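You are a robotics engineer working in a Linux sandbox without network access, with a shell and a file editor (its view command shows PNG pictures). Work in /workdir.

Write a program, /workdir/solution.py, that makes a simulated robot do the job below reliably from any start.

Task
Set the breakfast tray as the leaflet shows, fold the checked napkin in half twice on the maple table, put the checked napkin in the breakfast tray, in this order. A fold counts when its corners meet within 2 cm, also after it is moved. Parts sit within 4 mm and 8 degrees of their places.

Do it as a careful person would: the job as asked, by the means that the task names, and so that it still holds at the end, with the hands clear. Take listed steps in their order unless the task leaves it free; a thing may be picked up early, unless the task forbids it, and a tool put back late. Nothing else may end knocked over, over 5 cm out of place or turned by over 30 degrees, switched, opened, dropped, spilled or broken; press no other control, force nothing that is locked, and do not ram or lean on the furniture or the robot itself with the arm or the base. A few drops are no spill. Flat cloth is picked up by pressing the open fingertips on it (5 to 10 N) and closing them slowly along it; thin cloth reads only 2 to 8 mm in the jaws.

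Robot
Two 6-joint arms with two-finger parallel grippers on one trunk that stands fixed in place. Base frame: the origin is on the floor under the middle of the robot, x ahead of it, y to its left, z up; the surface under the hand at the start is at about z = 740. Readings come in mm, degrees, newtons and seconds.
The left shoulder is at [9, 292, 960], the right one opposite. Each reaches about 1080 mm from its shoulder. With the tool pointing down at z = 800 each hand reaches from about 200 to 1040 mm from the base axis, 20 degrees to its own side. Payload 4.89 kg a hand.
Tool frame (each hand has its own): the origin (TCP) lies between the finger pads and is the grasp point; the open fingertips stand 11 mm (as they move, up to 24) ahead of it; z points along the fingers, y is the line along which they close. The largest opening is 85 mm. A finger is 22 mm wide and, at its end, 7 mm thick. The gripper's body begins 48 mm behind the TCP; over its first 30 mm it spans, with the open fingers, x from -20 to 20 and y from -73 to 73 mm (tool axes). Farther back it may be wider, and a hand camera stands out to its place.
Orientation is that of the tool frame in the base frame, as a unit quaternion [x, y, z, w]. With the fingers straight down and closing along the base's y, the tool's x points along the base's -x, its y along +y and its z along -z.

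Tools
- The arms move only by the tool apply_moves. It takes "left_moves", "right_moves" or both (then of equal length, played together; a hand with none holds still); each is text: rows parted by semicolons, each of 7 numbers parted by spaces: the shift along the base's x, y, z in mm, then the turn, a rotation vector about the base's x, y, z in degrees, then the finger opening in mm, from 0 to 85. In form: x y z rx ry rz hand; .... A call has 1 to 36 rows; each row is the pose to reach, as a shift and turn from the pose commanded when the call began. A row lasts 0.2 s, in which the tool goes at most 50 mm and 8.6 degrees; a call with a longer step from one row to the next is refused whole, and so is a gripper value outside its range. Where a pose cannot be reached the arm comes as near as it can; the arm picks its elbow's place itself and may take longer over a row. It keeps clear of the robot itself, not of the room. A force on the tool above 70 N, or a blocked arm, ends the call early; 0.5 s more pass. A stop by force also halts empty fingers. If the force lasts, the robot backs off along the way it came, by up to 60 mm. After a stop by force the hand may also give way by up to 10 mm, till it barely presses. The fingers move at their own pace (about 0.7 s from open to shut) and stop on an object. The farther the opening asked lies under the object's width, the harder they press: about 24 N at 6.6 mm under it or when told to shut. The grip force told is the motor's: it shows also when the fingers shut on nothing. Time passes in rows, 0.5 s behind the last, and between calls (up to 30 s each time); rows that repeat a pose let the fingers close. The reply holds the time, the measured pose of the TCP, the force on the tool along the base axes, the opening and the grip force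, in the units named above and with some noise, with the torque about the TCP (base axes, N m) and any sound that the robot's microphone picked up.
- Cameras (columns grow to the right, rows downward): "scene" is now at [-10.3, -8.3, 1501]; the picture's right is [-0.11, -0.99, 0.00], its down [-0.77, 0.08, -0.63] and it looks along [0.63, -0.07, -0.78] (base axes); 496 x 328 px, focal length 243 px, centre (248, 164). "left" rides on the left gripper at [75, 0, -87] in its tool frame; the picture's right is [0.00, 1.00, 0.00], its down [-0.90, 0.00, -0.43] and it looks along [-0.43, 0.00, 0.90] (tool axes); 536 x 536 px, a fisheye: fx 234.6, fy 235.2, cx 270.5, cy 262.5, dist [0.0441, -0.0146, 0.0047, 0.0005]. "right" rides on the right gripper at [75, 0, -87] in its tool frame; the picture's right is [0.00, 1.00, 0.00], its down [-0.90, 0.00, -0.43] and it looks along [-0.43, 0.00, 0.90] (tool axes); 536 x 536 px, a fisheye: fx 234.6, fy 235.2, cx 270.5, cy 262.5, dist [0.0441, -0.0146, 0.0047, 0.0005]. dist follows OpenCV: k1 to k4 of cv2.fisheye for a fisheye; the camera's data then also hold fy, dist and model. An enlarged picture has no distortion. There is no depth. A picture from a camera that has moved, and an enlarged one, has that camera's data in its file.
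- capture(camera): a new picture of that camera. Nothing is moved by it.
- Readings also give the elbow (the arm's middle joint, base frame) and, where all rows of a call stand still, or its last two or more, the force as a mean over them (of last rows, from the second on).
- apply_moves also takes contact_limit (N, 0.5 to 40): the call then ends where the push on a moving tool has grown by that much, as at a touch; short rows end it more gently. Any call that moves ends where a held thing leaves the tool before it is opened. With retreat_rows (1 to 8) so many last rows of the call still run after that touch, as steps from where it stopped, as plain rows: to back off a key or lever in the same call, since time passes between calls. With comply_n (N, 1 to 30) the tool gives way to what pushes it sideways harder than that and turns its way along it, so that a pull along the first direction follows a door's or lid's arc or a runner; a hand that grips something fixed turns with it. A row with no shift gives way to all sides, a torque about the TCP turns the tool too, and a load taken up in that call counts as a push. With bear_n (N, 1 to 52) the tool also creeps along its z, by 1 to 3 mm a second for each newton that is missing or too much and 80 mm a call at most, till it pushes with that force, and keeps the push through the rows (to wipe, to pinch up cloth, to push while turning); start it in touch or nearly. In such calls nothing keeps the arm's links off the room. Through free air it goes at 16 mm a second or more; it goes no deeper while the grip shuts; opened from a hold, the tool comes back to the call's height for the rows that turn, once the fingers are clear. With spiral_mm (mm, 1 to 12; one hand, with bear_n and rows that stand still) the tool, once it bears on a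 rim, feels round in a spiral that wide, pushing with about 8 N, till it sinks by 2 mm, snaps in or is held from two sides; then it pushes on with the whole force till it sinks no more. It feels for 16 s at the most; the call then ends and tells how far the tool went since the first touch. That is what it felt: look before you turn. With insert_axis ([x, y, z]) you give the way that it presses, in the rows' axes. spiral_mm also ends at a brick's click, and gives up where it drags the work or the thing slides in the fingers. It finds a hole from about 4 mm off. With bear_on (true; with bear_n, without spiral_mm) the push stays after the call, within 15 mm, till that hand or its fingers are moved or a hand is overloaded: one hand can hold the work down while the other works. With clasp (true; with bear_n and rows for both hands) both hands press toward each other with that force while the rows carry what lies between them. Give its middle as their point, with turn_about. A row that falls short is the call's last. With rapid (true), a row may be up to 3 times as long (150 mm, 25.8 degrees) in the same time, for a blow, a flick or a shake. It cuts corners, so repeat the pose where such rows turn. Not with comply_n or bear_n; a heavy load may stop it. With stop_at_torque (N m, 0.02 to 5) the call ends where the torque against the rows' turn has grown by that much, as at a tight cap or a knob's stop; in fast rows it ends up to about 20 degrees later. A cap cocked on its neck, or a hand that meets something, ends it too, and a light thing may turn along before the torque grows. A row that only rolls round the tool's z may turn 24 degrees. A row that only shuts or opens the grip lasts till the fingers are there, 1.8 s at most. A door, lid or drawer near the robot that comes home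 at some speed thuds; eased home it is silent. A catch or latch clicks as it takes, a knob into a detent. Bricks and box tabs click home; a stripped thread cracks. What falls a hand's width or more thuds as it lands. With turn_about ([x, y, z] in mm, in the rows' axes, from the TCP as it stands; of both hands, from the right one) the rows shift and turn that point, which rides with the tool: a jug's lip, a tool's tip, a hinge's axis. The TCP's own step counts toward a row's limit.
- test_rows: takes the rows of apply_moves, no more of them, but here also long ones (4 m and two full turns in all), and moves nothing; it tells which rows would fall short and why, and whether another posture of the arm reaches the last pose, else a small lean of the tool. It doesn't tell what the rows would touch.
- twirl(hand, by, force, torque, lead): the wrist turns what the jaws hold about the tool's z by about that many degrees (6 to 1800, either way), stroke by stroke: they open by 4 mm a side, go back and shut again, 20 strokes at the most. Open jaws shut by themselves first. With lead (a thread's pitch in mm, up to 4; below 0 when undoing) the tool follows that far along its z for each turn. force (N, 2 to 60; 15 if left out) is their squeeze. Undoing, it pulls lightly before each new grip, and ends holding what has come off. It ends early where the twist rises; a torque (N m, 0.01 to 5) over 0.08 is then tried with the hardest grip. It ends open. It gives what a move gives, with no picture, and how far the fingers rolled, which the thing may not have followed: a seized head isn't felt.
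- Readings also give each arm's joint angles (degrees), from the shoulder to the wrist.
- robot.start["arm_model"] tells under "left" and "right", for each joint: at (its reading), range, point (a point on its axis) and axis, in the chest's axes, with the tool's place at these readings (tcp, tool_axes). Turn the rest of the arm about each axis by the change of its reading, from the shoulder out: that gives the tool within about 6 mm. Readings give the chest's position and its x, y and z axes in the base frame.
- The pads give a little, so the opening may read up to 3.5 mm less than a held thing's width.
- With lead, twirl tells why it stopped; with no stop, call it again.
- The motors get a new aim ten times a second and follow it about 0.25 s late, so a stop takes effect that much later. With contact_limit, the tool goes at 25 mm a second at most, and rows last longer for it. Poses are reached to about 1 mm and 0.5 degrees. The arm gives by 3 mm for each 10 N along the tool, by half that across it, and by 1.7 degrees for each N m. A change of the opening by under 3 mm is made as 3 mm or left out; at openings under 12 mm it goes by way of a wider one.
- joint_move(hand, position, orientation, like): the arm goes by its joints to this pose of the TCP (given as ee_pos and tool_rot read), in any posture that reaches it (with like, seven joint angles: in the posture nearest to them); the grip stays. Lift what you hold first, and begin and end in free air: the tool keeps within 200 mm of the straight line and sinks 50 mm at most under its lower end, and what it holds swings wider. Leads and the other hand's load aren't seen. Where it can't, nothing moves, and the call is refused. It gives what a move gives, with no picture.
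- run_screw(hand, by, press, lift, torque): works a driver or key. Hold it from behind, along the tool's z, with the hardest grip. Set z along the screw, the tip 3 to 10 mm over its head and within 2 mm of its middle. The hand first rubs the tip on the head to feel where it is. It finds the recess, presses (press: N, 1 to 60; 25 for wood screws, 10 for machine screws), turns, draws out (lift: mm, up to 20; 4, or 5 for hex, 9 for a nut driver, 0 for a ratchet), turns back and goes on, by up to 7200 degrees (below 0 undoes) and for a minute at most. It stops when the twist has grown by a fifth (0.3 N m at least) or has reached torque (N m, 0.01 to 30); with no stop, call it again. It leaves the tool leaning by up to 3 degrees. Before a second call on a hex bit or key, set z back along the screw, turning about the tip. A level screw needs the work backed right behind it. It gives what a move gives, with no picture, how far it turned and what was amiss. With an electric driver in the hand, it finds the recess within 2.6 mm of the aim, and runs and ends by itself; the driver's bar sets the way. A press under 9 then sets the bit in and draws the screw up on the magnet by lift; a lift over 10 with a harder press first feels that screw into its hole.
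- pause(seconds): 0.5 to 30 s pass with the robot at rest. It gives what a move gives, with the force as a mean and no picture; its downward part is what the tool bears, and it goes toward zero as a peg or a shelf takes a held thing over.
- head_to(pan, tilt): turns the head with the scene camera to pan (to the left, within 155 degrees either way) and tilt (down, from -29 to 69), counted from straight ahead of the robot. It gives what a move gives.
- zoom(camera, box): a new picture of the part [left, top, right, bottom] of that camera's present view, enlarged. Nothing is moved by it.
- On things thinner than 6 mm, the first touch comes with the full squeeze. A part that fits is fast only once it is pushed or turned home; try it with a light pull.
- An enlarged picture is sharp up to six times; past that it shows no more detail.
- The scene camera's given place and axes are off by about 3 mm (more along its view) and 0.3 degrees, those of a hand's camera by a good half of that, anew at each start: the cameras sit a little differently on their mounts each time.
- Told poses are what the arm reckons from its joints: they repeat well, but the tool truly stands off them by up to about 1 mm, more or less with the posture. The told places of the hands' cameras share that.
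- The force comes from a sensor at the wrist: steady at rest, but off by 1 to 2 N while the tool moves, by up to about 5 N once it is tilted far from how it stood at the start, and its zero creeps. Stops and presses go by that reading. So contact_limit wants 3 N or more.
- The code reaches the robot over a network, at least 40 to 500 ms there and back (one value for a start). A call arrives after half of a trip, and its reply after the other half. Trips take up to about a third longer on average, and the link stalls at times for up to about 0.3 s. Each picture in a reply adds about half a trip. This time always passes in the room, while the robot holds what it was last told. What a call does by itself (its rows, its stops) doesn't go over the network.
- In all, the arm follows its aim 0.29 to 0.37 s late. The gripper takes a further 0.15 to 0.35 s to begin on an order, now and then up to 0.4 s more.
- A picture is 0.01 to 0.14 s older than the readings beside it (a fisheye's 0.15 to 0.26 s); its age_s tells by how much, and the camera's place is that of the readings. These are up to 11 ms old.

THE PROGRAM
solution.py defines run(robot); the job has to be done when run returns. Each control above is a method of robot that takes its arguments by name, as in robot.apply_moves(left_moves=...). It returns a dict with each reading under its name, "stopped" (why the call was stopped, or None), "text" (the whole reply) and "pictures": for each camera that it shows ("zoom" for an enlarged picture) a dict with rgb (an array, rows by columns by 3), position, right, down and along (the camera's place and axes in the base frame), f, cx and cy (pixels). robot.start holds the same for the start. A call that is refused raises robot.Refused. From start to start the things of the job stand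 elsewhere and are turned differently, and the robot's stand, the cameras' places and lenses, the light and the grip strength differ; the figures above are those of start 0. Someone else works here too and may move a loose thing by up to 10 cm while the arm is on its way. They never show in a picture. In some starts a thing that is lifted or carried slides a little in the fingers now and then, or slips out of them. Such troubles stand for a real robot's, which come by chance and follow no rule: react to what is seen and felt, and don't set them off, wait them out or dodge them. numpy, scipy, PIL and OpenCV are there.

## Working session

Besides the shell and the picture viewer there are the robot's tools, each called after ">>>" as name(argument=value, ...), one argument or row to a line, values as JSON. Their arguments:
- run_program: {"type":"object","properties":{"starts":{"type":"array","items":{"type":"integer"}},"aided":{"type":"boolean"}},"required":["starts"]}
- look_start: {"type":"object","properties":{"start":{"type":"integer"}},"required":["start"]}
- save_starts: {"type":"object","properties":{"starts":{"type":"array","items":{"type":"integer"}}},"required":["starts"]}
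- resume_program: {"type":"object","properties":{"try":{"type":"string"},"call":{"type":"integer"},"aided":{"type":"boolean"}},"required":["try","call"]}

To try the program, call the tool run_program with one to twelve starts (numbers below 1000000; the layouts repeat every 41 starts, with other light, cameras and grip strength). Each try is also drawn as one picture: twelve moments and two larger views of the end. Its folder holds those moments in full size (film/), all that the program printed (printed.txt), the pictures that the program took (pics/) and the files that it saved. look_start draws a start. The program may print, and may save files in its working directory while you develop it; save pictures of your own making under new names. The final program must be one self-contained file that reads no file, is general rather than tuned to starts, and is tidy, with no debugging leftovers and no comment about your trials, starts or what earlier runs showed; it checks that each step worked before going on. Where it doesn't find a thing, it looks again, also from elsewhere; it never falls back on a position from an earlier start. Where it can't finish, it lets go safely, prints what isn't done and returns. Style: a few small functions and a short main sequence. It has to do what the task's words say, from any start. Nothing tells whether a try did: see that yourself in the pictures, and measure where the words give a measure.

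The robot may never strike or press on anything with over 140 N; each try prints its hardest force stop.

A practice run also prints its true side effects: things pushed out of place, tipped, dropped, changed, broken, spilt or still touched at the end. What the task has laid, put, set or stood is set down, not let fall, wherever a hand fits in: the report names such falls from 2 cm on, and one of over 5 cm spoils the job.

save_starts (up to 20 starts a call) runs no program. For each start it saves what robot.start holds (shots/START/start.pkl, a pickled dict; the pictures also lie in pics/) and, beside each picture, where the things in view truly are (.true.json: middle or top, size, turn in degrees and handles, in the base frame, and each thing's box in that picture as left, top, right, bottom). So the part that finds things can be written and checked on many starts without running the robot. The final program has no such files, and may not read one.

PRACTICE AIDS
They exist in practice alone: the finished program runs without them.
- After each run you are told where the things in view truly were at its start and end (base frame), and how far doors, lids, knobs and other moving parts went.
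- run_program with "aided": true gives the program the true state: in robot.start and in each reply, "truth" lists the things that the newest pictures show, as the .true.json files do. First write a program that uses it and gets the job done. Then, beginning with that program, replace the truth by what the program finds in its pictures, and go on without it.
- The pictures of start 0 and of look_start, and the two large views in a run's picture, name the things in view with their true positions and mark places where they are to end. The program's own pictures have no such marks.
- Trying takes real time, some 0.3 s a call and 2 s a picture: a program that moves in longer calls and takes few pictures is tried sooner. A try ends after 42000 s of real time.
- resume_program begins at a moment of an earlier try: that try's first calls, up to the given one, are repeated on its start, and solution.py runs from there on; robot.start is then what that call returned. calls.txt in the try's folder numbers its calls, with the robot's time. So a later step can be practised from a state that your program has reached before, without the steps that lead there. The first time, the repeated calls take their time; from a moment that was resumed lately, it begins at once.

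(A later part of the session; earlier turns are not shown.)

```bash
cd /workdir && for s in 11 12 14 15 17 18; do echo "=== $s"; sed '/^TRAY t/q' runs/028_start$s/log.txt | grep -v "^    egg\|^look\|^half\|^check\|^calib\|^$" | grep -v "fallen None None (0.*sits\|^egg  .*rel" | cut -c1-230; done
```

```text
=== 11
pepper t43 c35 found [-9.1,3.3] tilt 0 see [-0.6,0.4] w 29.7  TOPPLE yaw 76
salt s t280 c173 found [-8.6,3.9] tilt 0 see [-0.3,0.6] w 29.7  w 29.7 seat [-1,1.4] False high [0.5,0,1.1]  sits [0.7,-0.9]
pepper t311 c201 found [-28.2,17.2] fallen [2.1,13.6] [0.17,0.98,0] (90, -13.0) tilt 0 see [2.1,13.6] w 29.7  moved True t 340
pepper t347 c225 found [-34.6,7.4] fallen [-13.5,0] [-1,0,0] (90, 91.0) tilt 55 see [-21.5,0] w 29.7  moved True t 377
pepper t385 c250 found [-8.8,5] fallen [0.6,0] [-0,-0,-1] (180, -35.0) tilt 55 see [0.6,0] w 29.9  moved True t 418
pepper t426 c275 found [-28.8,2.8] fallen [-0.5,0.7] [0.87,0.5,0] (90, 117.0) tilt 0 see [-0.5,0.7] w 29.7  moved True t 457
pepper t464 c299 found [6,7.2] fallen [0.8,0.6] [-1,0,0] (90, -89.0) tilt 55 see [-7.2,0.6] w 29.7  moved True t 496
pepper t504 c324 found [-17.2,7.8] tilt 0 see [0.6,0.8] w 24.9 MISS
pepper t522 c334 found [-13.6,4.8] tilt 0 see [-0.2,-0.3] w 29.9  w 29.9 seat [-1,1.7] False high [0.2,0.2,0]  sits [0.6,-1.1]
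TRAY t 549.8 real 2486
=== 12
salt s t56 c46 found [-3.2,3] tilt 0 see [0.3,0.9] w 29.7  [STOP call 54: stopped in row 5 (right hand): the held thing left the tool; the comma] TOPPLE yaw -19
salt s t228 c166 found [-1.2,4.2] fallen None None (90, 24.0)
salt s t244 c182 found ? fallen ? [0.64,0.77,0] None tilt 0 see ? w 24.8 MISS tilt 0 see ? w 50.8 MISS moved False t 272
salt s t276 c210 found ? fallen None None None
salt s t290 c226 found ? fallen None None None
salt s t308 c242 found ? fallen ? [-0,-1,0] None tilt 0 see ? w 53.7 MISS tilt 0 see ? w 74.5 MISS moved False t 335
salt s t339 c268 found ? fallen None None None
salt s t353 c284 found ? fallen None None None
salt s t369 c300 found ? fallen ? [0.34,0.94,0] None [STOP call 305: stopped in row 5 (right hand): the force on the tool passed its limit ] tilt 0 see ? w 52.1 MISS tilt 0 see ? w 51.3 MISS moved False t 399
salt s t403 c327 found ? fallen None None None
salt s t419 c343 found ? fallen None None None
salt s t437 c359 found ? tilt 0 see ? w 54.0 MISS
salt s t455 c379 found ? fallen None None None
salt s t471 c395 found ? tilt 0 see ? w 24.8 MISS
salt s t491 c416 found ? fallen None None None
salt s t503 c432 found ? fallen None None None
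salt s t519 c448 found ? tilt 0 see ? w 54.0 MISS
salt s t537 c468 found ? fallen None None None
salt s t553 c484 found ? tilt 0 see ? w 24.0 MISS
END Trouble('the salt shaker does not come to its place')
TRAY t 572.4 real 2623
=== 14
egg cu t45 c40 found [-5.1,2.1] tilt 0 see [1.2,0.4] w 48.3  TOPPLE yaw -40
egg cu t104 c82 found [12.2,-8.8] fallen [1.7,0.2] [-0.77,0.64,0] (83, -133.0) tilt 0 see [1.7,0.2] w 47.1  moved True t 129
egg cu t136 c106 found [-21.2,1.8] fallen [0,-0] [-1,0,0] (83, -95.0) tilt 55 see [-8,-0] w 48.1  moved True t 166
salt s t300 c208 found [-3.8,0.8] tilt 0 see [1.8,0.6] w 29.2  w 29.2 seat [-1.4,-1] False high [-0.2,0.4,0.9]  sits [1.7,0.1]
pepper t326 c225 found [-4.8,0.5] tilt 0 see [0.7,0.9] w 29.7  w 29.7 seat [-1.8,-1] False high [0.4,0,1.3]  sits [1.4,-0.1]
TRAY t 355.4 real 1693
=== 15
salt s t61 c46 found [-4.7,3.2] tilt 0 see [0.5,-0.2] w 24.9 MISS
salt s t270 c181 found [-4.7,2.8] tilt 0 see [0.1,-0.4] w 54.8 MISS
salt s t282 c190 found [-4.8,2.8] tilt 0 see [0.4,-0.4] w 53.1 MISS
salt s t297 c199 found [-4.8,2.8] tilt 0 see [0.3,-0.4] w 54.5 MISS
salt s t311 c208 found [-4.8,2.8] tilt 0 see [0.1,-0.5] w 54.5 MISS
salt s t325 c217 found [-4.8,2.6] tilt 0 see [0.4,-1] w 29.9  w 29.9 seat [-1.4,0.2] False high [0.1,0,1]  sits [0.5,-0.6]
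pepper t353 c234 found [-4,3.2] tilt 0 see [0.8,0.1] w 29.3  w 29.3 seat [-0.6,-0.3] False high [0.5,0.2,1.7]  sits [1,-0.9]
TRAY t 378.0 real 1835
=== 17
pepper t48 c40 found [-2.6,4.6] tilt 0 see [0.9,0.1] w 30.0  TOPPLE yaw -9
salt s t241 c163 found [-3.4,4.4] tilt 0 see [0.3,0] w 29.5  w 29.5 seat [-1.4,1] False high [0.4,0.2,1.3]  sits [1.4,0.1]
pepper t272 c191 found [10.6,1.8] fallen [1,0.1] [-0.98,0.17,0] (90, -98.0) tilt 55 see [-6.9,1.5] w 29.5  moved True t 302
pepper t310 c215 found [-13.8,5.2] tilt 0 see [1.4,0.6] w 29.5  w 29.5 seat [-1,1] False high [0.6,-0,0.9]  sits [1,-0.3]
TRAY t 340.5 real 1713
=== 18
egg cu t39 c35 found [-5.1,4.3] tilt 0 see [1.1,-1.1] w 48.4  TOPPLE yaw 99
egg cu t96 c76 found [7.2,-3.4] fallen [1.2,-1.8] [0.17,-0.98,0] (82, -1.0) tilt 0 see [1.2,-1.8] w 48.0  moved True t 122
egg cu t128 c100 found [-23.8,2.2] fallen [-1.8,-1.2] [-1,0,0] (83, -97.0) tilt 55 see [-9.8,-1.2] w 46.8  moved True t 154
salt s t297 c218 found [-6.2,2.4] tilt 0 see [1.7,-0.5] w 29.6  w 29.6 seat [-0.2,1.8] False high [-0.1,0.2,5.1]  sits [1.7,-0.3]
pepper t321 c236 found [-7.2,4] tilt 0 see [0.5,0.1] w 30.0  [STOP call 243: stopped in row 12 (right hand): the held thing left the tool; the comm] w 24.4 seat [0.6,1.5] False
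pepper t346 c261 found [-0.6,10.2] fallen [1.1,-0.1] [-0.87,-0.5,0] (90, -57.0) tilt 0 see [1.1,-0.1] w 29.6  moved True t 367
pepper t374 c285 found [8.8,3.2] fallen [1.1,-1] [-1,0,0] (90, -90.0) tilt 55 see [-6.9,-1] w 29.6  moved True t 403
pepper t410 c309 found [-16.2,3.8] tilt 0 see [1.5,-0.5] w 29.6  w 29.6 seat [0.9,1.8] False high [-0.1,0.4,0.6]  sits [2.2,-0.5]
TRAY t 436.4 real 2179
```

```bash
cd /workdir && cat dev/brief.py; for s in 4 6 14 17; do echo "=== $s"; sed -n '/^TRAY t/,$p' runs/028_start$s/log.txt | sed -E 's/ call [0-9]+//; s/ real [0-9]+//; s/\[short:[^]]*\]/[S]/g' | cut -c1-250; done
```

```text
import sys,re; sys.path.insert(0,'dev'); from util import *
# usage: brief.py RUN [starts] : the logs, shortened
for d in runs(sys.argv[1]):
    s=d.split('start')[1]
    if sys.argv[2:] and s not in sys.argv[2:]: continue
    t=open(d+'/log.txt').read(); t=re.sub(r' call \d+| real \d+| open [\d.]+ top \d+| box \[.*?\] stray \d+| at \[.*?\]| from \[.*?\]','',t); t=t.replace(', ',',').replace('None','-').replace('.0,',',').replace('.0]',']')
    t=re.sub(r'(look v\d+ t \d+) \[[\d,]+\]( a [\d.]+ (pinch|\[short))',r'\1\2',t); t=re.sub(r' \[short:.*?\]',' SHORT',t)
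    print('=====',s,t)
=== 4
TRAY t 520.2
look v3 t 522 open 0.5 top 32 [154, 247, 232, 218, 375, 69] a 0.49 box [187, 246] stray 38 pinch [5.6, 8.0] un [2.4, 2.8] hold 124 p42 flaws [20, None] turn -52/-52 LAY
look v4 t 558 open 0.41 top 39 [125, 222, 211, 154, 331, 32] a 0.41 box [275, 141] stray 41 pinch [6.4, 5.6] un [2.0, 2.8] hold 142 p174 flaws [0, None] turn 88/88 LAY
look v5 t 593 open 0.41 top 44 [123, 214, 209, 149, 308, 29] a 0.39 box [118, 126] stray 132 pinch [7.2, 6.4] [STOP call 367: stopped in row 4 (left hand): the held thing left the tool; the comman]
look v6 t 616 open 0.26 top 51 [67, 188, 175, 91, 245, 80] a 0.25 box [74, 128] stray 81 pinch [1.6] un [1.6] trail right
look v7 t 644 open 0.3 top 39 [159, 91, 124, 38, 87, 194] a 0.30 box [275, 99] stray 27 pinch [6.4] pinch [8.0] un [2.0] trail right
look v8 t 687 open 0.36 top 33 [194, 37, 200, 61, 165, 222] a 0.36 box [273, 113] stray 18 [[6,85,1],[12,-109,1],[32,-78,1],[-52,103,6]] pinch [6.4] pinch [5.6] un [2.0] trail right
look v9 t 729 open 0.37 top 31 [193, 33, 179, 34, 170, 198] a 0.37 box [225, 136] stray 23 pinch [6.8, 1.6] un [2.0, 1.6] hold 131 p83 flaws [None, 3] turn -152/28 LAY
look v10 t 761 open 0.4 top 44 [116, 59, 255, 136, 122, 237] a 0.40 box [246, 143] stray 16 [[-30,6,1],[73,-48,1],[39,-92,22],[-81,132,1]] pinch [2.0, 2.4] un [2.0, 2.4] hold 135 p129 flaws [None, 30] turn 31/31 LAY
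look v11 t 796 open 0.61 top 37 [194, 214, 194, 209, 330, 235] a 0.61 box [253, 212] stray 14 [[110,-122,2],[-82,-86,1],[-108,126,15],[80,84,16]] pinch [2.0, 5.6] hold 179 p202 flaws [20, 20] turn 10/10 >184 w [2.0, 2.8] un [2.0, 2.4]
look v12 t 830 open 0.53 top 30 [120, 211, 45, 269, 271, 229] a 0.53 box [288, 159] stray 5 [[-45,-148,3],[60,-89,1],[15,116,18],[-30,120,23]] pinch [6.8, 7.6] [STOP call 486: stopped in row 4 (left hand): the held thing left the tool; the comman]
look v13 t 850 open 0.47 top 28 [89, 209, 36, 261, 263, 218] a 0.48 box [278, 151] stray 13 [[-27,-144,10],[43,-90,2],[10,116,13],[-26,117,10]] pinch [6.8, 6.8] [STOP call 500: stopped in row 4 (left hand): the held thing left the tool; the comman]
look v14 t 872 open 0.51 top 23 [106, 222, 48, 270, 281, 228] a 0.50 box [281, 153] stray 6 [[-40,-150,1],[50,-94,1],[18,125,15],[-29,120,10]] pinch [2.0, 2.0] hold 237 p364 flaws [18, 13] turn -2/-2 >248 w [2.0, 2.0] un [2.0, 2.0]
look v15 t 906 open 0.56 top 27 [65, 223, 109, 277, 288, 221] a 0.56 box [287, 182] stray 19 [[36,-150,3],[6,-92,1],[-74,116,12],[34,127,8]] pinch [7.2, 6.8] un [3.2, 2.0] hold 138 p156 flaws [1, None] turn -79/-79 LAY
look v16 t 942 open 0.56 top 29 [145, 229, 91, 271, 326, 214] a 0.55 box [254, 192] stray 21 pinch [6.0, 6.8] hold 193 p179 flaws [20, 20] turn 180/-0 >210 w [2.4, 2.0] un [2.4, 2.0]
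look v17 t 976 open 0.56 top 28 [142, 239, 169, 283, 349, 243] a 0.55 box [290, 161] stray 16 [[-45,175,8],[64,84,4],[70,-154,22],[-90,-104,1]] pinch [2.0, 2.0] hold 258 p386 flaws [3, 9] turn -9/-9 >261 w [2.0, 2.0]
half v19 t 998 open 0.52 top 119 [181, 258, 168, 292, 352, 295] w [2.0, 2.0] seen None true [[164,146,94],[18,94,1],[22,-164,5],[172,-145,79]]
half v21 t 1007 open 0.52 top 119 [182, 261, 169, 291, 352, 299] w [2.0, 2.0] seen None true [[164,145,94],[14,97,1],[22,-164,5],[172,-145,79]] un [2.0, 2.0]
look v22 t 1018 open 0.58 top 26 [95, 257, 103, 286, 312, 263] a 0.59 box [297, 177] stray 11 [[40,157,2],[-45,115,1],[-49,-142,1],[53,-129,2]] pinch [2.0, 2.0] hold 230 p253 flaws [20, 6] turn -3/-3 >237 w [2.0, 2.0] un [2.0, 2.0]
look v23 t 1052 open 0.57 top 15 [72, 259, 93, 292, 327, 235] a 0.57 box [300, 168] stray 11 [[-14,169,6],[19,105,1],[41,-153,1],[-46,-121,1]] pinch [7.6, 6.8] hold 262 p386 flaws [5, 5] turn -6/-6 >263 w [2.4, 2.4]
half v24 t 1075 open 0.55 top 122 [186, 268, 162, 278, 354, 290] w [2.4, 2.4] seen None true [[170,149,101],[18,110,1],[26,-158,1],[162,-128,84]]
half v25 t 1083 open 0.55 top 122 [190, 271, 162, 278, 356, 293] w [2.4, 2.4] seen None true [[170,150,100],[12,111,1],[26,-160,1],[162,-127,85]] un [2.4, 2.4]
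look v26 t 1094 open 0.6 top 15 [94, 273, 90, 267, 315, 253] a 0.62 box [298, 183] stray 8 [[39,152,2],[-49,118,1],[-35,-154,1],[46,-116,1]]
END Enough()
 t 1098.7
=== 6
TRAY t 850.5
look v3 t 853 open 0.38 top 17 [141, 200, 269, 90, 336, 107] a 0.33 box [265, 93] stray 41 pinch [3.3, 1.9] un [1.9, 1.9] hold 135 p175 flaws [None, 2] turn -15/-15 LAY
look v4 t 885 open 0.64 top 55 [167, 276, 169, 196, 346, 206] a 0.66 box [269, 203] stray 22 pinch [1.9, 1.9] hold 229 p267 flaws [20, 2] turn 9/9 >252 w [1.9, 1.9] un [1.9, 1.9]
look v5 t 919 open 0.62 top 31 [156, 255, 138, 288, 303, 313] a 0.63 box [282, 191] stray 8 [[-82,-138,1],[74,-132,1],[72,122,1],[-64,148,1]] pinch [1.9, 1.9] hold 255 p387 flaws [3, 2] turn -4/-4 >263 w [1.9, 1.9]
half v7 t 940 open 0.65 top 119 [196, 261, 192, 293, 354, 320] w [1.9, 1.9] seen None true [[168,-147,90],[-14,-112,23],[-10,149,8],[164,146,91]]
half v9 t 948 open 0.64 top 119 [199, 255, 190, 294, 354, 316] w [1.9, 1.9] seen None true [[166,-148,90],[-8,-105,6],[-6,150,7],[164,146,91]] un [1.9, 1.9]
look v10 t 960 open 0.64 top 33 [148, 268, 111, 288, 332, 277] a 0.67 box [287, 200] stray 8 [[91,-148,1],[-55,-126,14],[-73,140,8],[38,134,2]] pinch [8.5, 4.4] hold 260 p345 flaws [6, 6] turn -179/1 >262 w [7.0, 1.9] un [7.0, 1.9]
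look v11 t 991 open 0.44 top 29 [107, 254, 30, 292, 302, 255] a 0.44 box [294, 136] stray 16 [[27,-162,3],[-61,-106,27],[2,139,1],[31,130,1]] pinch [1.5, 1.9] un [1.5, 1.9] hold 142 p135 flaws [None, 18] turn -5/-5 LAY
look v12 t 1023 open 0.68 top 33 [214, 219, 221, 205, 336, 267] a 0.69 box [255, 238] stray 21 pinch [2.2, 5.2] hold 182 p262 flaws [1, 4] turn 81/81 >263 w [2.2, 1.9] un [2.2, 1.9]
look v13 t 1061 open 0.58 top 34 [99, 254, 121, 279, 298, 277] a 0.61 box [274, 183] stray 19 [[45,146,18],[-49,120,1],[-58,-134,1],[63,-132,1]] pinch [1.5, 1.9] hold 234 p347 flaws [13, 19] turn -2/-2 >248 w [1.5, 1.9] un [1.5, 1.9]
look v14 t 1094 open 0.54 top 37 [111, 239, 111, 274, 284, 274] a 0.55 box [278, 166] stray 9 [[-49,142,1],[59,115,5],[51,-124,2],[-60,-132,1]] pinch [1.9, 1.9] hold 243 p245 flaws [5, 20] turn -1/-1 >253 w [1.9, 1.9] un [1.9, 1.9]
look v15 t 1125 open 0.56 top 39 [132, 262, 139, 282, 311, 296] a 0.58 box [282, 175] stray 8 [[65,146,5],[-66,126,1],[-69,-136,1],[70,-136,2]] pinch [3.0, 1.9] hold 246 p375 flaws [11, 10] turn 0/0 >255 w [1.9, 1.9]
half v17 t 1146 open 0.61 top 121 [178, 280, 183, 280, 341, 325] w [1.9, 1.9] seen [[1.0, 149.0], [-6.0, -137.0]] true [[4,149,8],[158,133,95],[156,-147,84],[-6,-131,1]]
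 held t 1150 w [1.9, 1.9] [17, 279, 6, 281, 287, 274] [[-27,15,8],[-13,7,2],[-29,-272,1],[-31,-266,1]] tip z 10 lean [0. 0.] un [1.9, 1.9]
check v18 t 1159 open 0.42 top 36 [11, 265, 14, 277, 276, 267] a 0.42 box [283, 128] stray 4 [[7,140,4],[4,130,2],[-12,-134,1],[2,-136,1]] pinch [10.4, 2.2] un [10.0, 2.2] hold 136 p171 flaws [6, None] turn 0/0 LAY
look v19 t 1191 open 0.32 top 39 [71, 171, 24, 105, 115, 167] a 0.32 box [106, 257] stray 9 [[-40,18,7],[-98,-24,1],[72,-8,1],[65,14,1]] pinch [10.0, 2.2] un [9.6, 2.2] hold 139 p134 flaws [None, 8] turn -99/-99 LAY
look v20 t 1222 open 0.35 top 52 [63, 176, 40, 115, 122, 175] a 0.35 box [136, 229] stray 14 [[-40,21,1],[-102,12,1],[68,-37,9],[74,3,8]] [S] pinch [3.3, 3.7] un [3.0, 2.2] hold 141 p159 flaws [None, 5] turn -96/84 LAY
look v21 t 1256 open 0.37 top 58 [75, 178, 58, 170, 122, 228] a 0.38 box [127, 260] stray 6 [[-49,37,13],[-116,6,1],[56,-17,42],[109,-25,21]] pinch [3.7] un [2.2] trail right
look v22 t 1283 open 0.33 top 42 [55, 213, 13, 181, 174, 219] a 0.35 box [275, 110] stray 12 [[-11,80,13],[-60,102,1],[37,-87,13],[33,-95,22]] pinch [3.3] un [3.3] trail right
look v23 t 1310 open 0.33 top 45 [68, 216, 40, 173, 157, 237] a 0.35 box [258, 117] stray 18 [[-26,62,6],[-84,98,1],[36,-82,8],[74,-78,21]] pinch [2.2] un [2.2] trail right
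look v24 t 1336 open 0.5 top 47 [97, 181, 174, 249, 92, 345] a 0.52 box [245, 193] stray 36
look v25 t 1340 open 0.5 top 47 [97, 181, 174, 249, 92, 345] a 0.52 box [244, 192] stray 37 pinch [7.8, 8.1] un [1.9, 2.2] hold 132 p133 flaws [9, None] turn -34/-34 LAY
look v26 t 1373 open 0.58 top 32 [240, 227, 168, 139, 253, 284] a 0.59 box [251, 195] stray 13 [[-81,99,11],[-94,-140,1],[118,-58,10],[58,99,19]] pinch [1.9, 1.9] hold 206 p257 flaws [4, 20] turn -3/-3 >212 w [1.9, 1.5] un [1.9, 1.5]
look v27 t 1405 open 0.58 top 41 [270, 118, 265, 84, 281, 290] a 0.60 box [275, 190] stray 7 [[36,134,14],[64,-134,2],[-54,-132,3],[-48,133,17]] pinch [1.9, 1.9] hold 238 p371 flaws [8, 15] turn 1/1 >254 w [1.9, 1.9]
half v29 t 1428 open 0.65 top 120 [274, 209, 289, 195, 358, 335] w [1.9, 1.9] seen None true [[-14,152,5],[-26,-122,1],[160,-147,94],[158,142,95]]
half v31 t 1436 open 0.66 top 120 [279, 208, 290, 197, 359, 339] w [1.9, 1.9] seen [[-15.0, 152.0], [-26.0, -127.0]] true [[-16,151,5],[-24,-128,1],[162,-148,94],[158,142,96]]
 held t 1440 w [1.9, 1.9] [285, 9, 287, 21, 291, 282] [[-33,19,1],[-35,-266,1],[-29,-272,2],[-13,15,6]] tip z 10 lean [-0. -0.] un [1.9, 1.9]
check v32 t 1448 open 0.46 top 36 [286, 9, 286, 10, 289, 283] a 0.46 box [286, 137] stray 7 [[0,144,1],[1,-142,1],[-8,-144,1],[8,142,6]]
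END Enough()
 t 1453.0
=== 14
TRAY t 355.4
look v4 t 358 open 0.46 top 44 [73, 159, 234, 262, 147, 326] a 0.46 box [224, 180] stray 29
look v5 t 360 open 0.46 top 44 [73, 159, 234, 262, 147, 326] a 0.46 box [226, 177] stray 28 pinch [2.3, 2.1] un [2.1, 2.1] hold 132 p178 flaws [None, 1] turn -24/-24 LAY
look v6 t 392 open 0.56 top 38 [115, 259, 171, 134, 199, 247] a 0.57 box [257, 192] stray 11 [[29,-51,1],[-47,-137,2],[-72,121,1],[91,68,1]] pinch [2.3, 2.1] hold 232 p385 flaws [6, 2] turn 6/6 >262 w [2.3, 2.1]
half v8 t 414 open 0.52 top 119 [158, 292, 153, 289, 327, 332] w [2.3, 2.1] seen [[28.0, 151.0], [24.0, -137.0]] true [[22,-137,1],[160,-144,77],[164,148,76],[29,152,5]]
 held t 418 w [2.3, 2.1] [18, 278, 35, 288, 294, 272] [[-31,-276,1],[-29,-260,8],[2,16,2],[-33,12,6]] tip z 10 lean [ 0. -0.] un [2.3, 2.1]
check v9 t 426 open 0.48 top 17 [21, 277, 30, 287, 293, 270] a 0.47 box [295, 135] stray 4 [[2,-149,1],[-10,-132,7],[18,144,1],[-10,138,6]]
check v10 t 442 open 0.47 top 18 [24, 277, 30, 290, 296, 270] a 0.47 box [295, 134] stray 4 [[4,-152,1],[-9,-132,6],[17,144,1],[-12,138,6]]
check v11 t 453 open 0.47 top 20 [27, 278, 29, 292, 298, 271] a 0.46 box [297, 132] stray 4 [[-38,-148,-7],[-47,-124,2],[57,134,1],[28,136,6]] tip [304. 120.] edge 4 [[1,0,-7],[-8,24,2],[96,282,1],[67,284,6]]
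 scooped t 468 w [2.1, 85.1] [24, 272, 30, 285, 288, 267] [[1,-17,10],[-10,4,4],[96,255,1],[67,260,6]] tip z 2 lean [ 0. 55.] pinch [0.0] un [0.0] pinch [0.0] un [0.0] pinch [1.2]
half v13 t 511 open 0.33 top 149 [25, 221, 16, 238, 230, 228] w [2.1, 1.2] seen [[-7.0, 40.0], [5.0, -89.0]] true [[176,69,149],[177,82,128],[-9,49,14],[-8,38,2]]
 held t 515 w [2.1, 1.2] [24, 24, 21, 26, 25, 34] [[-13,-4,25],[0,11,11],[-22,6,4],[-20,-15,2]] tip z 11 lean [25. 45.] un [1.2]
 slip t 521 w [2.1, 41.6] [24, 24, 21, 27, 24, 35] [[-14,-4,25],[-1,11,11],[-23,5,5],[-21,-16,2]] tip z 11 lean [25. 45.]
 slipped [25, 24, 21, 23, 13, 37] [[-19,1,17],[-2,16,6],[-23,5,5],[-21,-16,2]] out [-1.   -0.08]
check v14 t 530 open 0.27 top 27 [25, 24, 21, 23, 13, 37] a 0.27 box [162, 143] stray 8 [[-3,0,17],[14,14,6],[-7,4,5],[-5,-18,2]] pinch [4.8] pinch [2.1] un [2.1] trail right
look v15 t 567 open 0.55 top 36 [227, 254, 150, 153, 108, 374] a 0.55 box [312, 157] stray 26
look v16 t 571 open 0.55 top 36 [227, 254, 150, 153, 108, 374] a 0.55 box [240, 217] stray 44 pinch [2.1, 2.1] un [2.1, 2.1] hold 115 p165 flaws [None, 2] turn 41/41 LAY
look v17 t 604 open 0.64 top 37 [209, 169, 282, 152, 221, 342] a 0.65 box [278, 200] stray 21 pinch [2.3, 2.3] hold 251 p376 flaws [6, 3] turn 5/5 >262 w [2.3, 2.3]
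half v19 t 626 open 0.51 top 119 [294, 149, 294, 174, 324, 346] w [2.3, 2.3] seen [[28.0, 136.0], [44.0, -153.0]] true [[25,138,1],[43,-155,1],[160,-142,93],[170,152,96]]
 held t 630 w [2.3, 2.3] [294, 19, 293, 30, 289, 300] [[-32,14,1],[-15,-280,1],[2,-273,6],[-3,20,3]] tip z 12 lean [0. 0.] un [2.3, 2.3]
check v20 t 638 open 0.46 top 27 [292, 19, 281, 35, 273, 298] a 0.45 box [293, 131] stray 2 [[-16,139,1],[2,-152,1],[-4,-134,2],[18,146,1]]
check v21 t 654 open 0.46 top 28 [294, 19, 284, 35, 276, 301] a 0.45 box [296, 130] stray 2 [[-12,141,1],[-2,-153,1],[-8,-135,2],[22,147,1]]
check v22 t 666 open 0.46 top 28 [292, 21, 283, 35, 275, 298] a 0.45 box [296, 131] stray 2 [[35,136,1],[-50,-142,-10],[-53,-124,1],[69,130,1]] tip [305. 126.] edge 5 [[87,279,1],[2,0,-10],[-1,18,1],[121,273,1]]
 scooped t 680 w [1.6, 85.1] [286, 21, 271, 35, 270, 287] [[85,256,1],[-1,-17,12],[-1,0,0],[118,244,2]] tip z 2 lean [ 0. 55.] pinch [1.2]
half v24 t 702 open 0.38 top 150 [256, 190, 215, 102, 231, 288] w [1.6, 1.2] seen [[-29.0, 73.0], [-37.0, -51.0]] true [[-33,75,2],[176,69,150],[162,-48,1],[-52,-25,1]]
 held t 706 w [1.6, 1.2] [29, 208, 164, 100, 207, 118] [[-26,-14,2],[-14,-1,25],[108,-170,28],[-43,-113,1]] tip z 11 lean [25. 45.] un [1.2]
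 slip t 712 w [1.6, 42.1] [29, 214, 174, 100, 214, 117] [[-26,-14,1],[-14,-2,25],[121,-168,23],[-43,-113,1]] tip z 11 lean [25. 45.]
 slipped [16, 223, 175, 100, 215, 116] [[-26,-14,2],[-22,1,2],[121,-169,23],[-43,-113,1]] out [-1.    0.06]
check v25 t 721 open 0.28 top 29 [16, 223, 175, 100, 215, 116] a 0.28 box [139, 150] stray 40 pinch [2.1] un [2.1] trail right
look v26 t 746 open 0.66 top 40 [198, 263, 152, 225, 179, 384] a 0.65 box [297, 199] stray 27
look v27 t 748 open 0.66 top 40 [198, 263, 152, 225, 179, 384] a 0.66 box [280, 219] stray 34 pinch [0.0, 2.1] un [0.0] pinch [5.5] un [1.6, 2.1] hold 111 p168 flaws [None, 3] turn 0/0 LAY
look v28 t 792 open 0.33 top 43 [111, 45, 228, 152, 76, 261] a 0.33 box [130, 237] stray 25 pinch [1.6, 8.5] un [1.6, 2.3] hold 119 p139 flaws [None, 1] turn 38/38 LAY
look v29 t 823 open 0.47 top 51 [90, 253, 194, 110, 233, 193] a 0.47 box [232, 187] stray 21 pinch [8.1, 4.8] [STOP call 534: stopped in row 4 (right hand): the held thing left the tool; the comma]
look v30 t 842 open 0.38 top 51 [110, 141, 186, 108, 187, 190] a 0.38 box [175, 166] stray 34 pinch [7.6] pinch [2.1] un [2.1] trail right
look v31 t 882 open 0.47 top 49 [162, 243, 145, 167, 132, 327] a 0.47 box [223, 172] stray 30
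look v32 t 885 open 0.47 top 49 [162, 243, 145, 167, 132, 327] a 0.47 box [222, 170] stray 30 pinch [2.1, 6.9] un [2.1, 2.8] hold 127 p158 flaws [6, None] turn -11/-11 LAY
look v33 t 916 open 0.41 top 47 [254, 198, 148, 100, 240, 231] a 0.41 box [185, 184] stray 28
END Enough()
 t 920.6
=== 17
TRAY t 340.5
look v4 t 343 open 0.36 top 37 [141, 101, 169, 228, 199, 234] a 0.35 box [240, 120] stray 28
look v5 t 346 open 0.36 top 37 [141, 101, 169, 228, 199, 234] a 0.35 box [240, 119] stray 28 pinch [2.4, 1.9] un [2.4, 1.9] hold 136 p157 flaws [2, None] turn -164/16 LAY
look v6 t 377 open 0.53 top 43 [252, 154, 182, 193, 364, 140] a 0.52 box [198, 239] stray 28 pinch [1.9, 6.8] un [1.9, 1.9] hold 115 p35 flaws [None, 20] turn -18/-18 LAY
look v7 t 408 open 0.55 top 42 [246, 73, 209, 245, 227, 281] a 0.55 box [234, 204] stray 17 [[-131,85,5],[114,66,1],[80,1,1],[-64,-151,1]] pinch [1.9, 1.9] hold 228 p266 flaws [3, 4] turn 15/15 >254 w [1.9, 1.9] un [1.9, 1.9]
look v8 t 442 open 0.54 top 23 [37, 282, 111, 274, 276, 293] a 0.54 box [270, 173] stray 12 [[27,129,2],[-6,145,1],[-66,-131,1],[44,-144,2]] pinch [10.0, 1.9] hold 254 p368 flaws [3, 2] turn -30/-30 >263 w [7.6, 1.9]
half v9 t 465 open 0.21 top 124 [59, 272, 98, 239, 284, 211] w [7.6, 1.9] seen None true [[136,132,53],[148,107,1],[161,-148,94],[203,-95,23]]
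half v10 t 472 open 0.19 top 125 [58, 273, 99, 231, 286, 203] w [7.6, 1.9] seen None true [[141,133,52],[148,107,1],[161,-149,94],[193,-90,21]] un [7.6, 1.9]
look v11 t 483 open 0.3 top 33 [54, 252, 104, 244, 287, 197] a 0.30 box [264, 92] stray 22 pinch [2.4, 7.9] un [2.4, 2.9] hold 133 p166 flaws [2, None] turn 14/14 LAY
look v12 t 514 open 0.28 top 40 [114, 141, 25, 245, 237, 145] a 0.27 box [84, 270] stray 20 pinch [5.2] pinch [5.2] un [4.8] trail right
look v13 t 553 open 0.39 top 28 [70, 234, 154, 202, 295, 161] a 0.38 box [257, 127] stray 31 pinch [3.1, 6.5] [STOP call 358: stopped in row 4 (right hand): the held thing left the tool; the comma]
look v14 t 574 open 0.32 top 37 [71, 221, 156, 194, 285, 144] a 0.32 box [250, 96] stray 35 pinch [2.9, 8.4] [STOP call 372: stopped in row 4 (right hand): the held thing left the tool; the comma]
look v15 t 595 open 0.25 top 58 [65, 143, 126, 183, 203, 131] a 0.24 box [129, 115] stray 59 pinch [1.6] un [1.6] trail right
look v16 t 620 open 0.44 top 49 [196, 194, 106, 222, 324, 145] a 0.43 box [178, 204] stray 42 pinch [1.6, 2.4] un [1.6, 2.4] hold 146 p155 flaws [None, 4] turn 30/30 LAY
look v17 t 653 open 0.64 top 42 [160, 262, 221, 184, 272, 302] a 0.64 box [256, 213] stray 14 [[-64,88,1],[90,130,12],[96,-132,11],[-120,-87,13]] pinch [5.2, 1.9] hold 179 p220 flaws [20, 1] turn 81/81 >197 w [2.4, 1.6] un [2.4, 1.6]
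look v18 t 686 open 0.45 top 42 [179, 95, 248, 78, 225, 229] a 0.45 box [233, 167] stray 13 [[-24,91,3],[-54,-85,14],[30,-127,1],[48,120,10]] pinch [1.9, 1.9] un [1.6, 1.9] hold 137 p154 flaws [None, 8] turn -11/-11 LAY
look v19 t 718 open 0.62 top 35 [173, 256, 177, 256, 324, 295] a 0.63 box [252, 211] stray 11 [[94,132,5],[-79,124,14],[-96,-131,5],[81,-124,12]] pinch [1.9, 6.0] hold 232 p383 flaws [7, 3] turn -3/-3 >262 w [1.9, 1.9]
half v21 t 741 open 0.52 top 124 [165, 277, 149, 274, 339, 294] w [1.9, 1.9] seen None true [[22,162,1],[162,143,87],[166,-134,80],[42,-111,1]]
half v23 t 752 open 0.5 top 123 [157, 278, 148, 273, 336, 293] w [1.9, 1.9] seen [[28.0, 165.0], [41.0, -122.0]] true [[30,164,1],[160,145,87],[166,-133,79],[42,-109,1]]
 held t 755 w [1.9, 1.9] [35, 278, 21, 274, 284, 270] [[-50,12,1],[-15,13,2],[26,-262,2],[6,-256,1]] tip z 10 lean [ 0. -0.] un [1.9, 1.9]
check v24 t 763 open 0.48 top 25 [24, 279, 20, 279, 285, 275] a 0.47 box [293, 137] stray 7 [[-48,134,1],[-27,134,13],[47,-134,2],[27,-134,1]]
check v25 t 779 open 0.48 top 25 [22, 279, 19, 280, 284, 276] a 0.48 box [295, 139] stray 5 [[-20,141,1],[-2,138,14],[20,-140,2],[1,-138,1]]
check v26 t 791 open 0.49 top 26 [22, 280, 22, 282, 284, 279] a 0.48 box [296, 138] stray 6 [[17,142,1],[33,134,14],[-16,-140,2],[-35,-136,-8]] tip [301. 120.] edge 3 [[70,284,1],[86,277,14],[37,2,2],[18,7,-8]] [S]
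 scooped t 806 w [1.2, 85.2] [22, 278, 21, 282, 283, 279] [[69,265,1],[85,258,14],[38,-16,6],[18,-12,0]] tip z 2 lean [-0. 50.] pinch [2.9]
half v28 t 828 open 0.41 top 141 [86, 256, 75, 237, 234, 256] w [1.2, 2.9] seen None true [[-25,68,6],[-32,-18,1],[203,66,59],[177,57,129]]
half v30 t 837 open 0.42 top 141 [92, 233, 77, 237, 237, 233] w [1.2, 2.9] seen None true [[-27,64,6],[-4,-25,8],[204,67,58],[176,59,129]]
half v32 t 845 open 0.42 top 141 [89, 232, 78, 238, 236, 233] w [1.2, 2.9] seen None true [[-27,67,6],[-6,-20,6],[203,67,57],[176,57,129]]
 held t 850 w [1.2, 2.9] [89, 118, 71, 42, 109, 76] [[-39,-5,6],[-19,-92,6],[70,-15,3],[0,-19,11]] tip z 11 lean [25. 45.] un [2.9]
 slip t 856 w [1.2, 42.0] [92, 122, 72, 44, 112, 78] [[-42,-1,6],[-27,-92,3],[69,-17,3],[-2,-19,12]] tip z 11 lean [25. 45.]
 slipped [92, 123, 87, 27, 113, 81] [[-42,-1,5],[-27,-92,3],[70,-16,3],[-17,-12,5]] out [-1.  0.]
check v33 t 865 open 0.33 top 28 [92, 123, 87, 27, 113, 81] a 0.32 box [172, 158] stray 11 [[-38,29,5],[-23,-62,3],[74,14,3],[-13,18,5]] pinch [5.5, 2.9] un [2.4, 2.9] hold 147 p179 flaws [4, None] turn -1/-1 LAY
look v34 t 897 open 0.4 top 37 [93, 247, 218, 36, 246, 75] a 0.38 box [205, 168] stray 34 pinch [2.9, 4.8] un [2.9, 2.4] hold 139 p136 flaws [None, 9] turn 84/84 LAY
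look v35 t 932 open 0.39 top 42 [94, 196, 183, 46, 225, 67] a 0.39 box [196, 178] stray 25
END Enough()
 t 936.1
```

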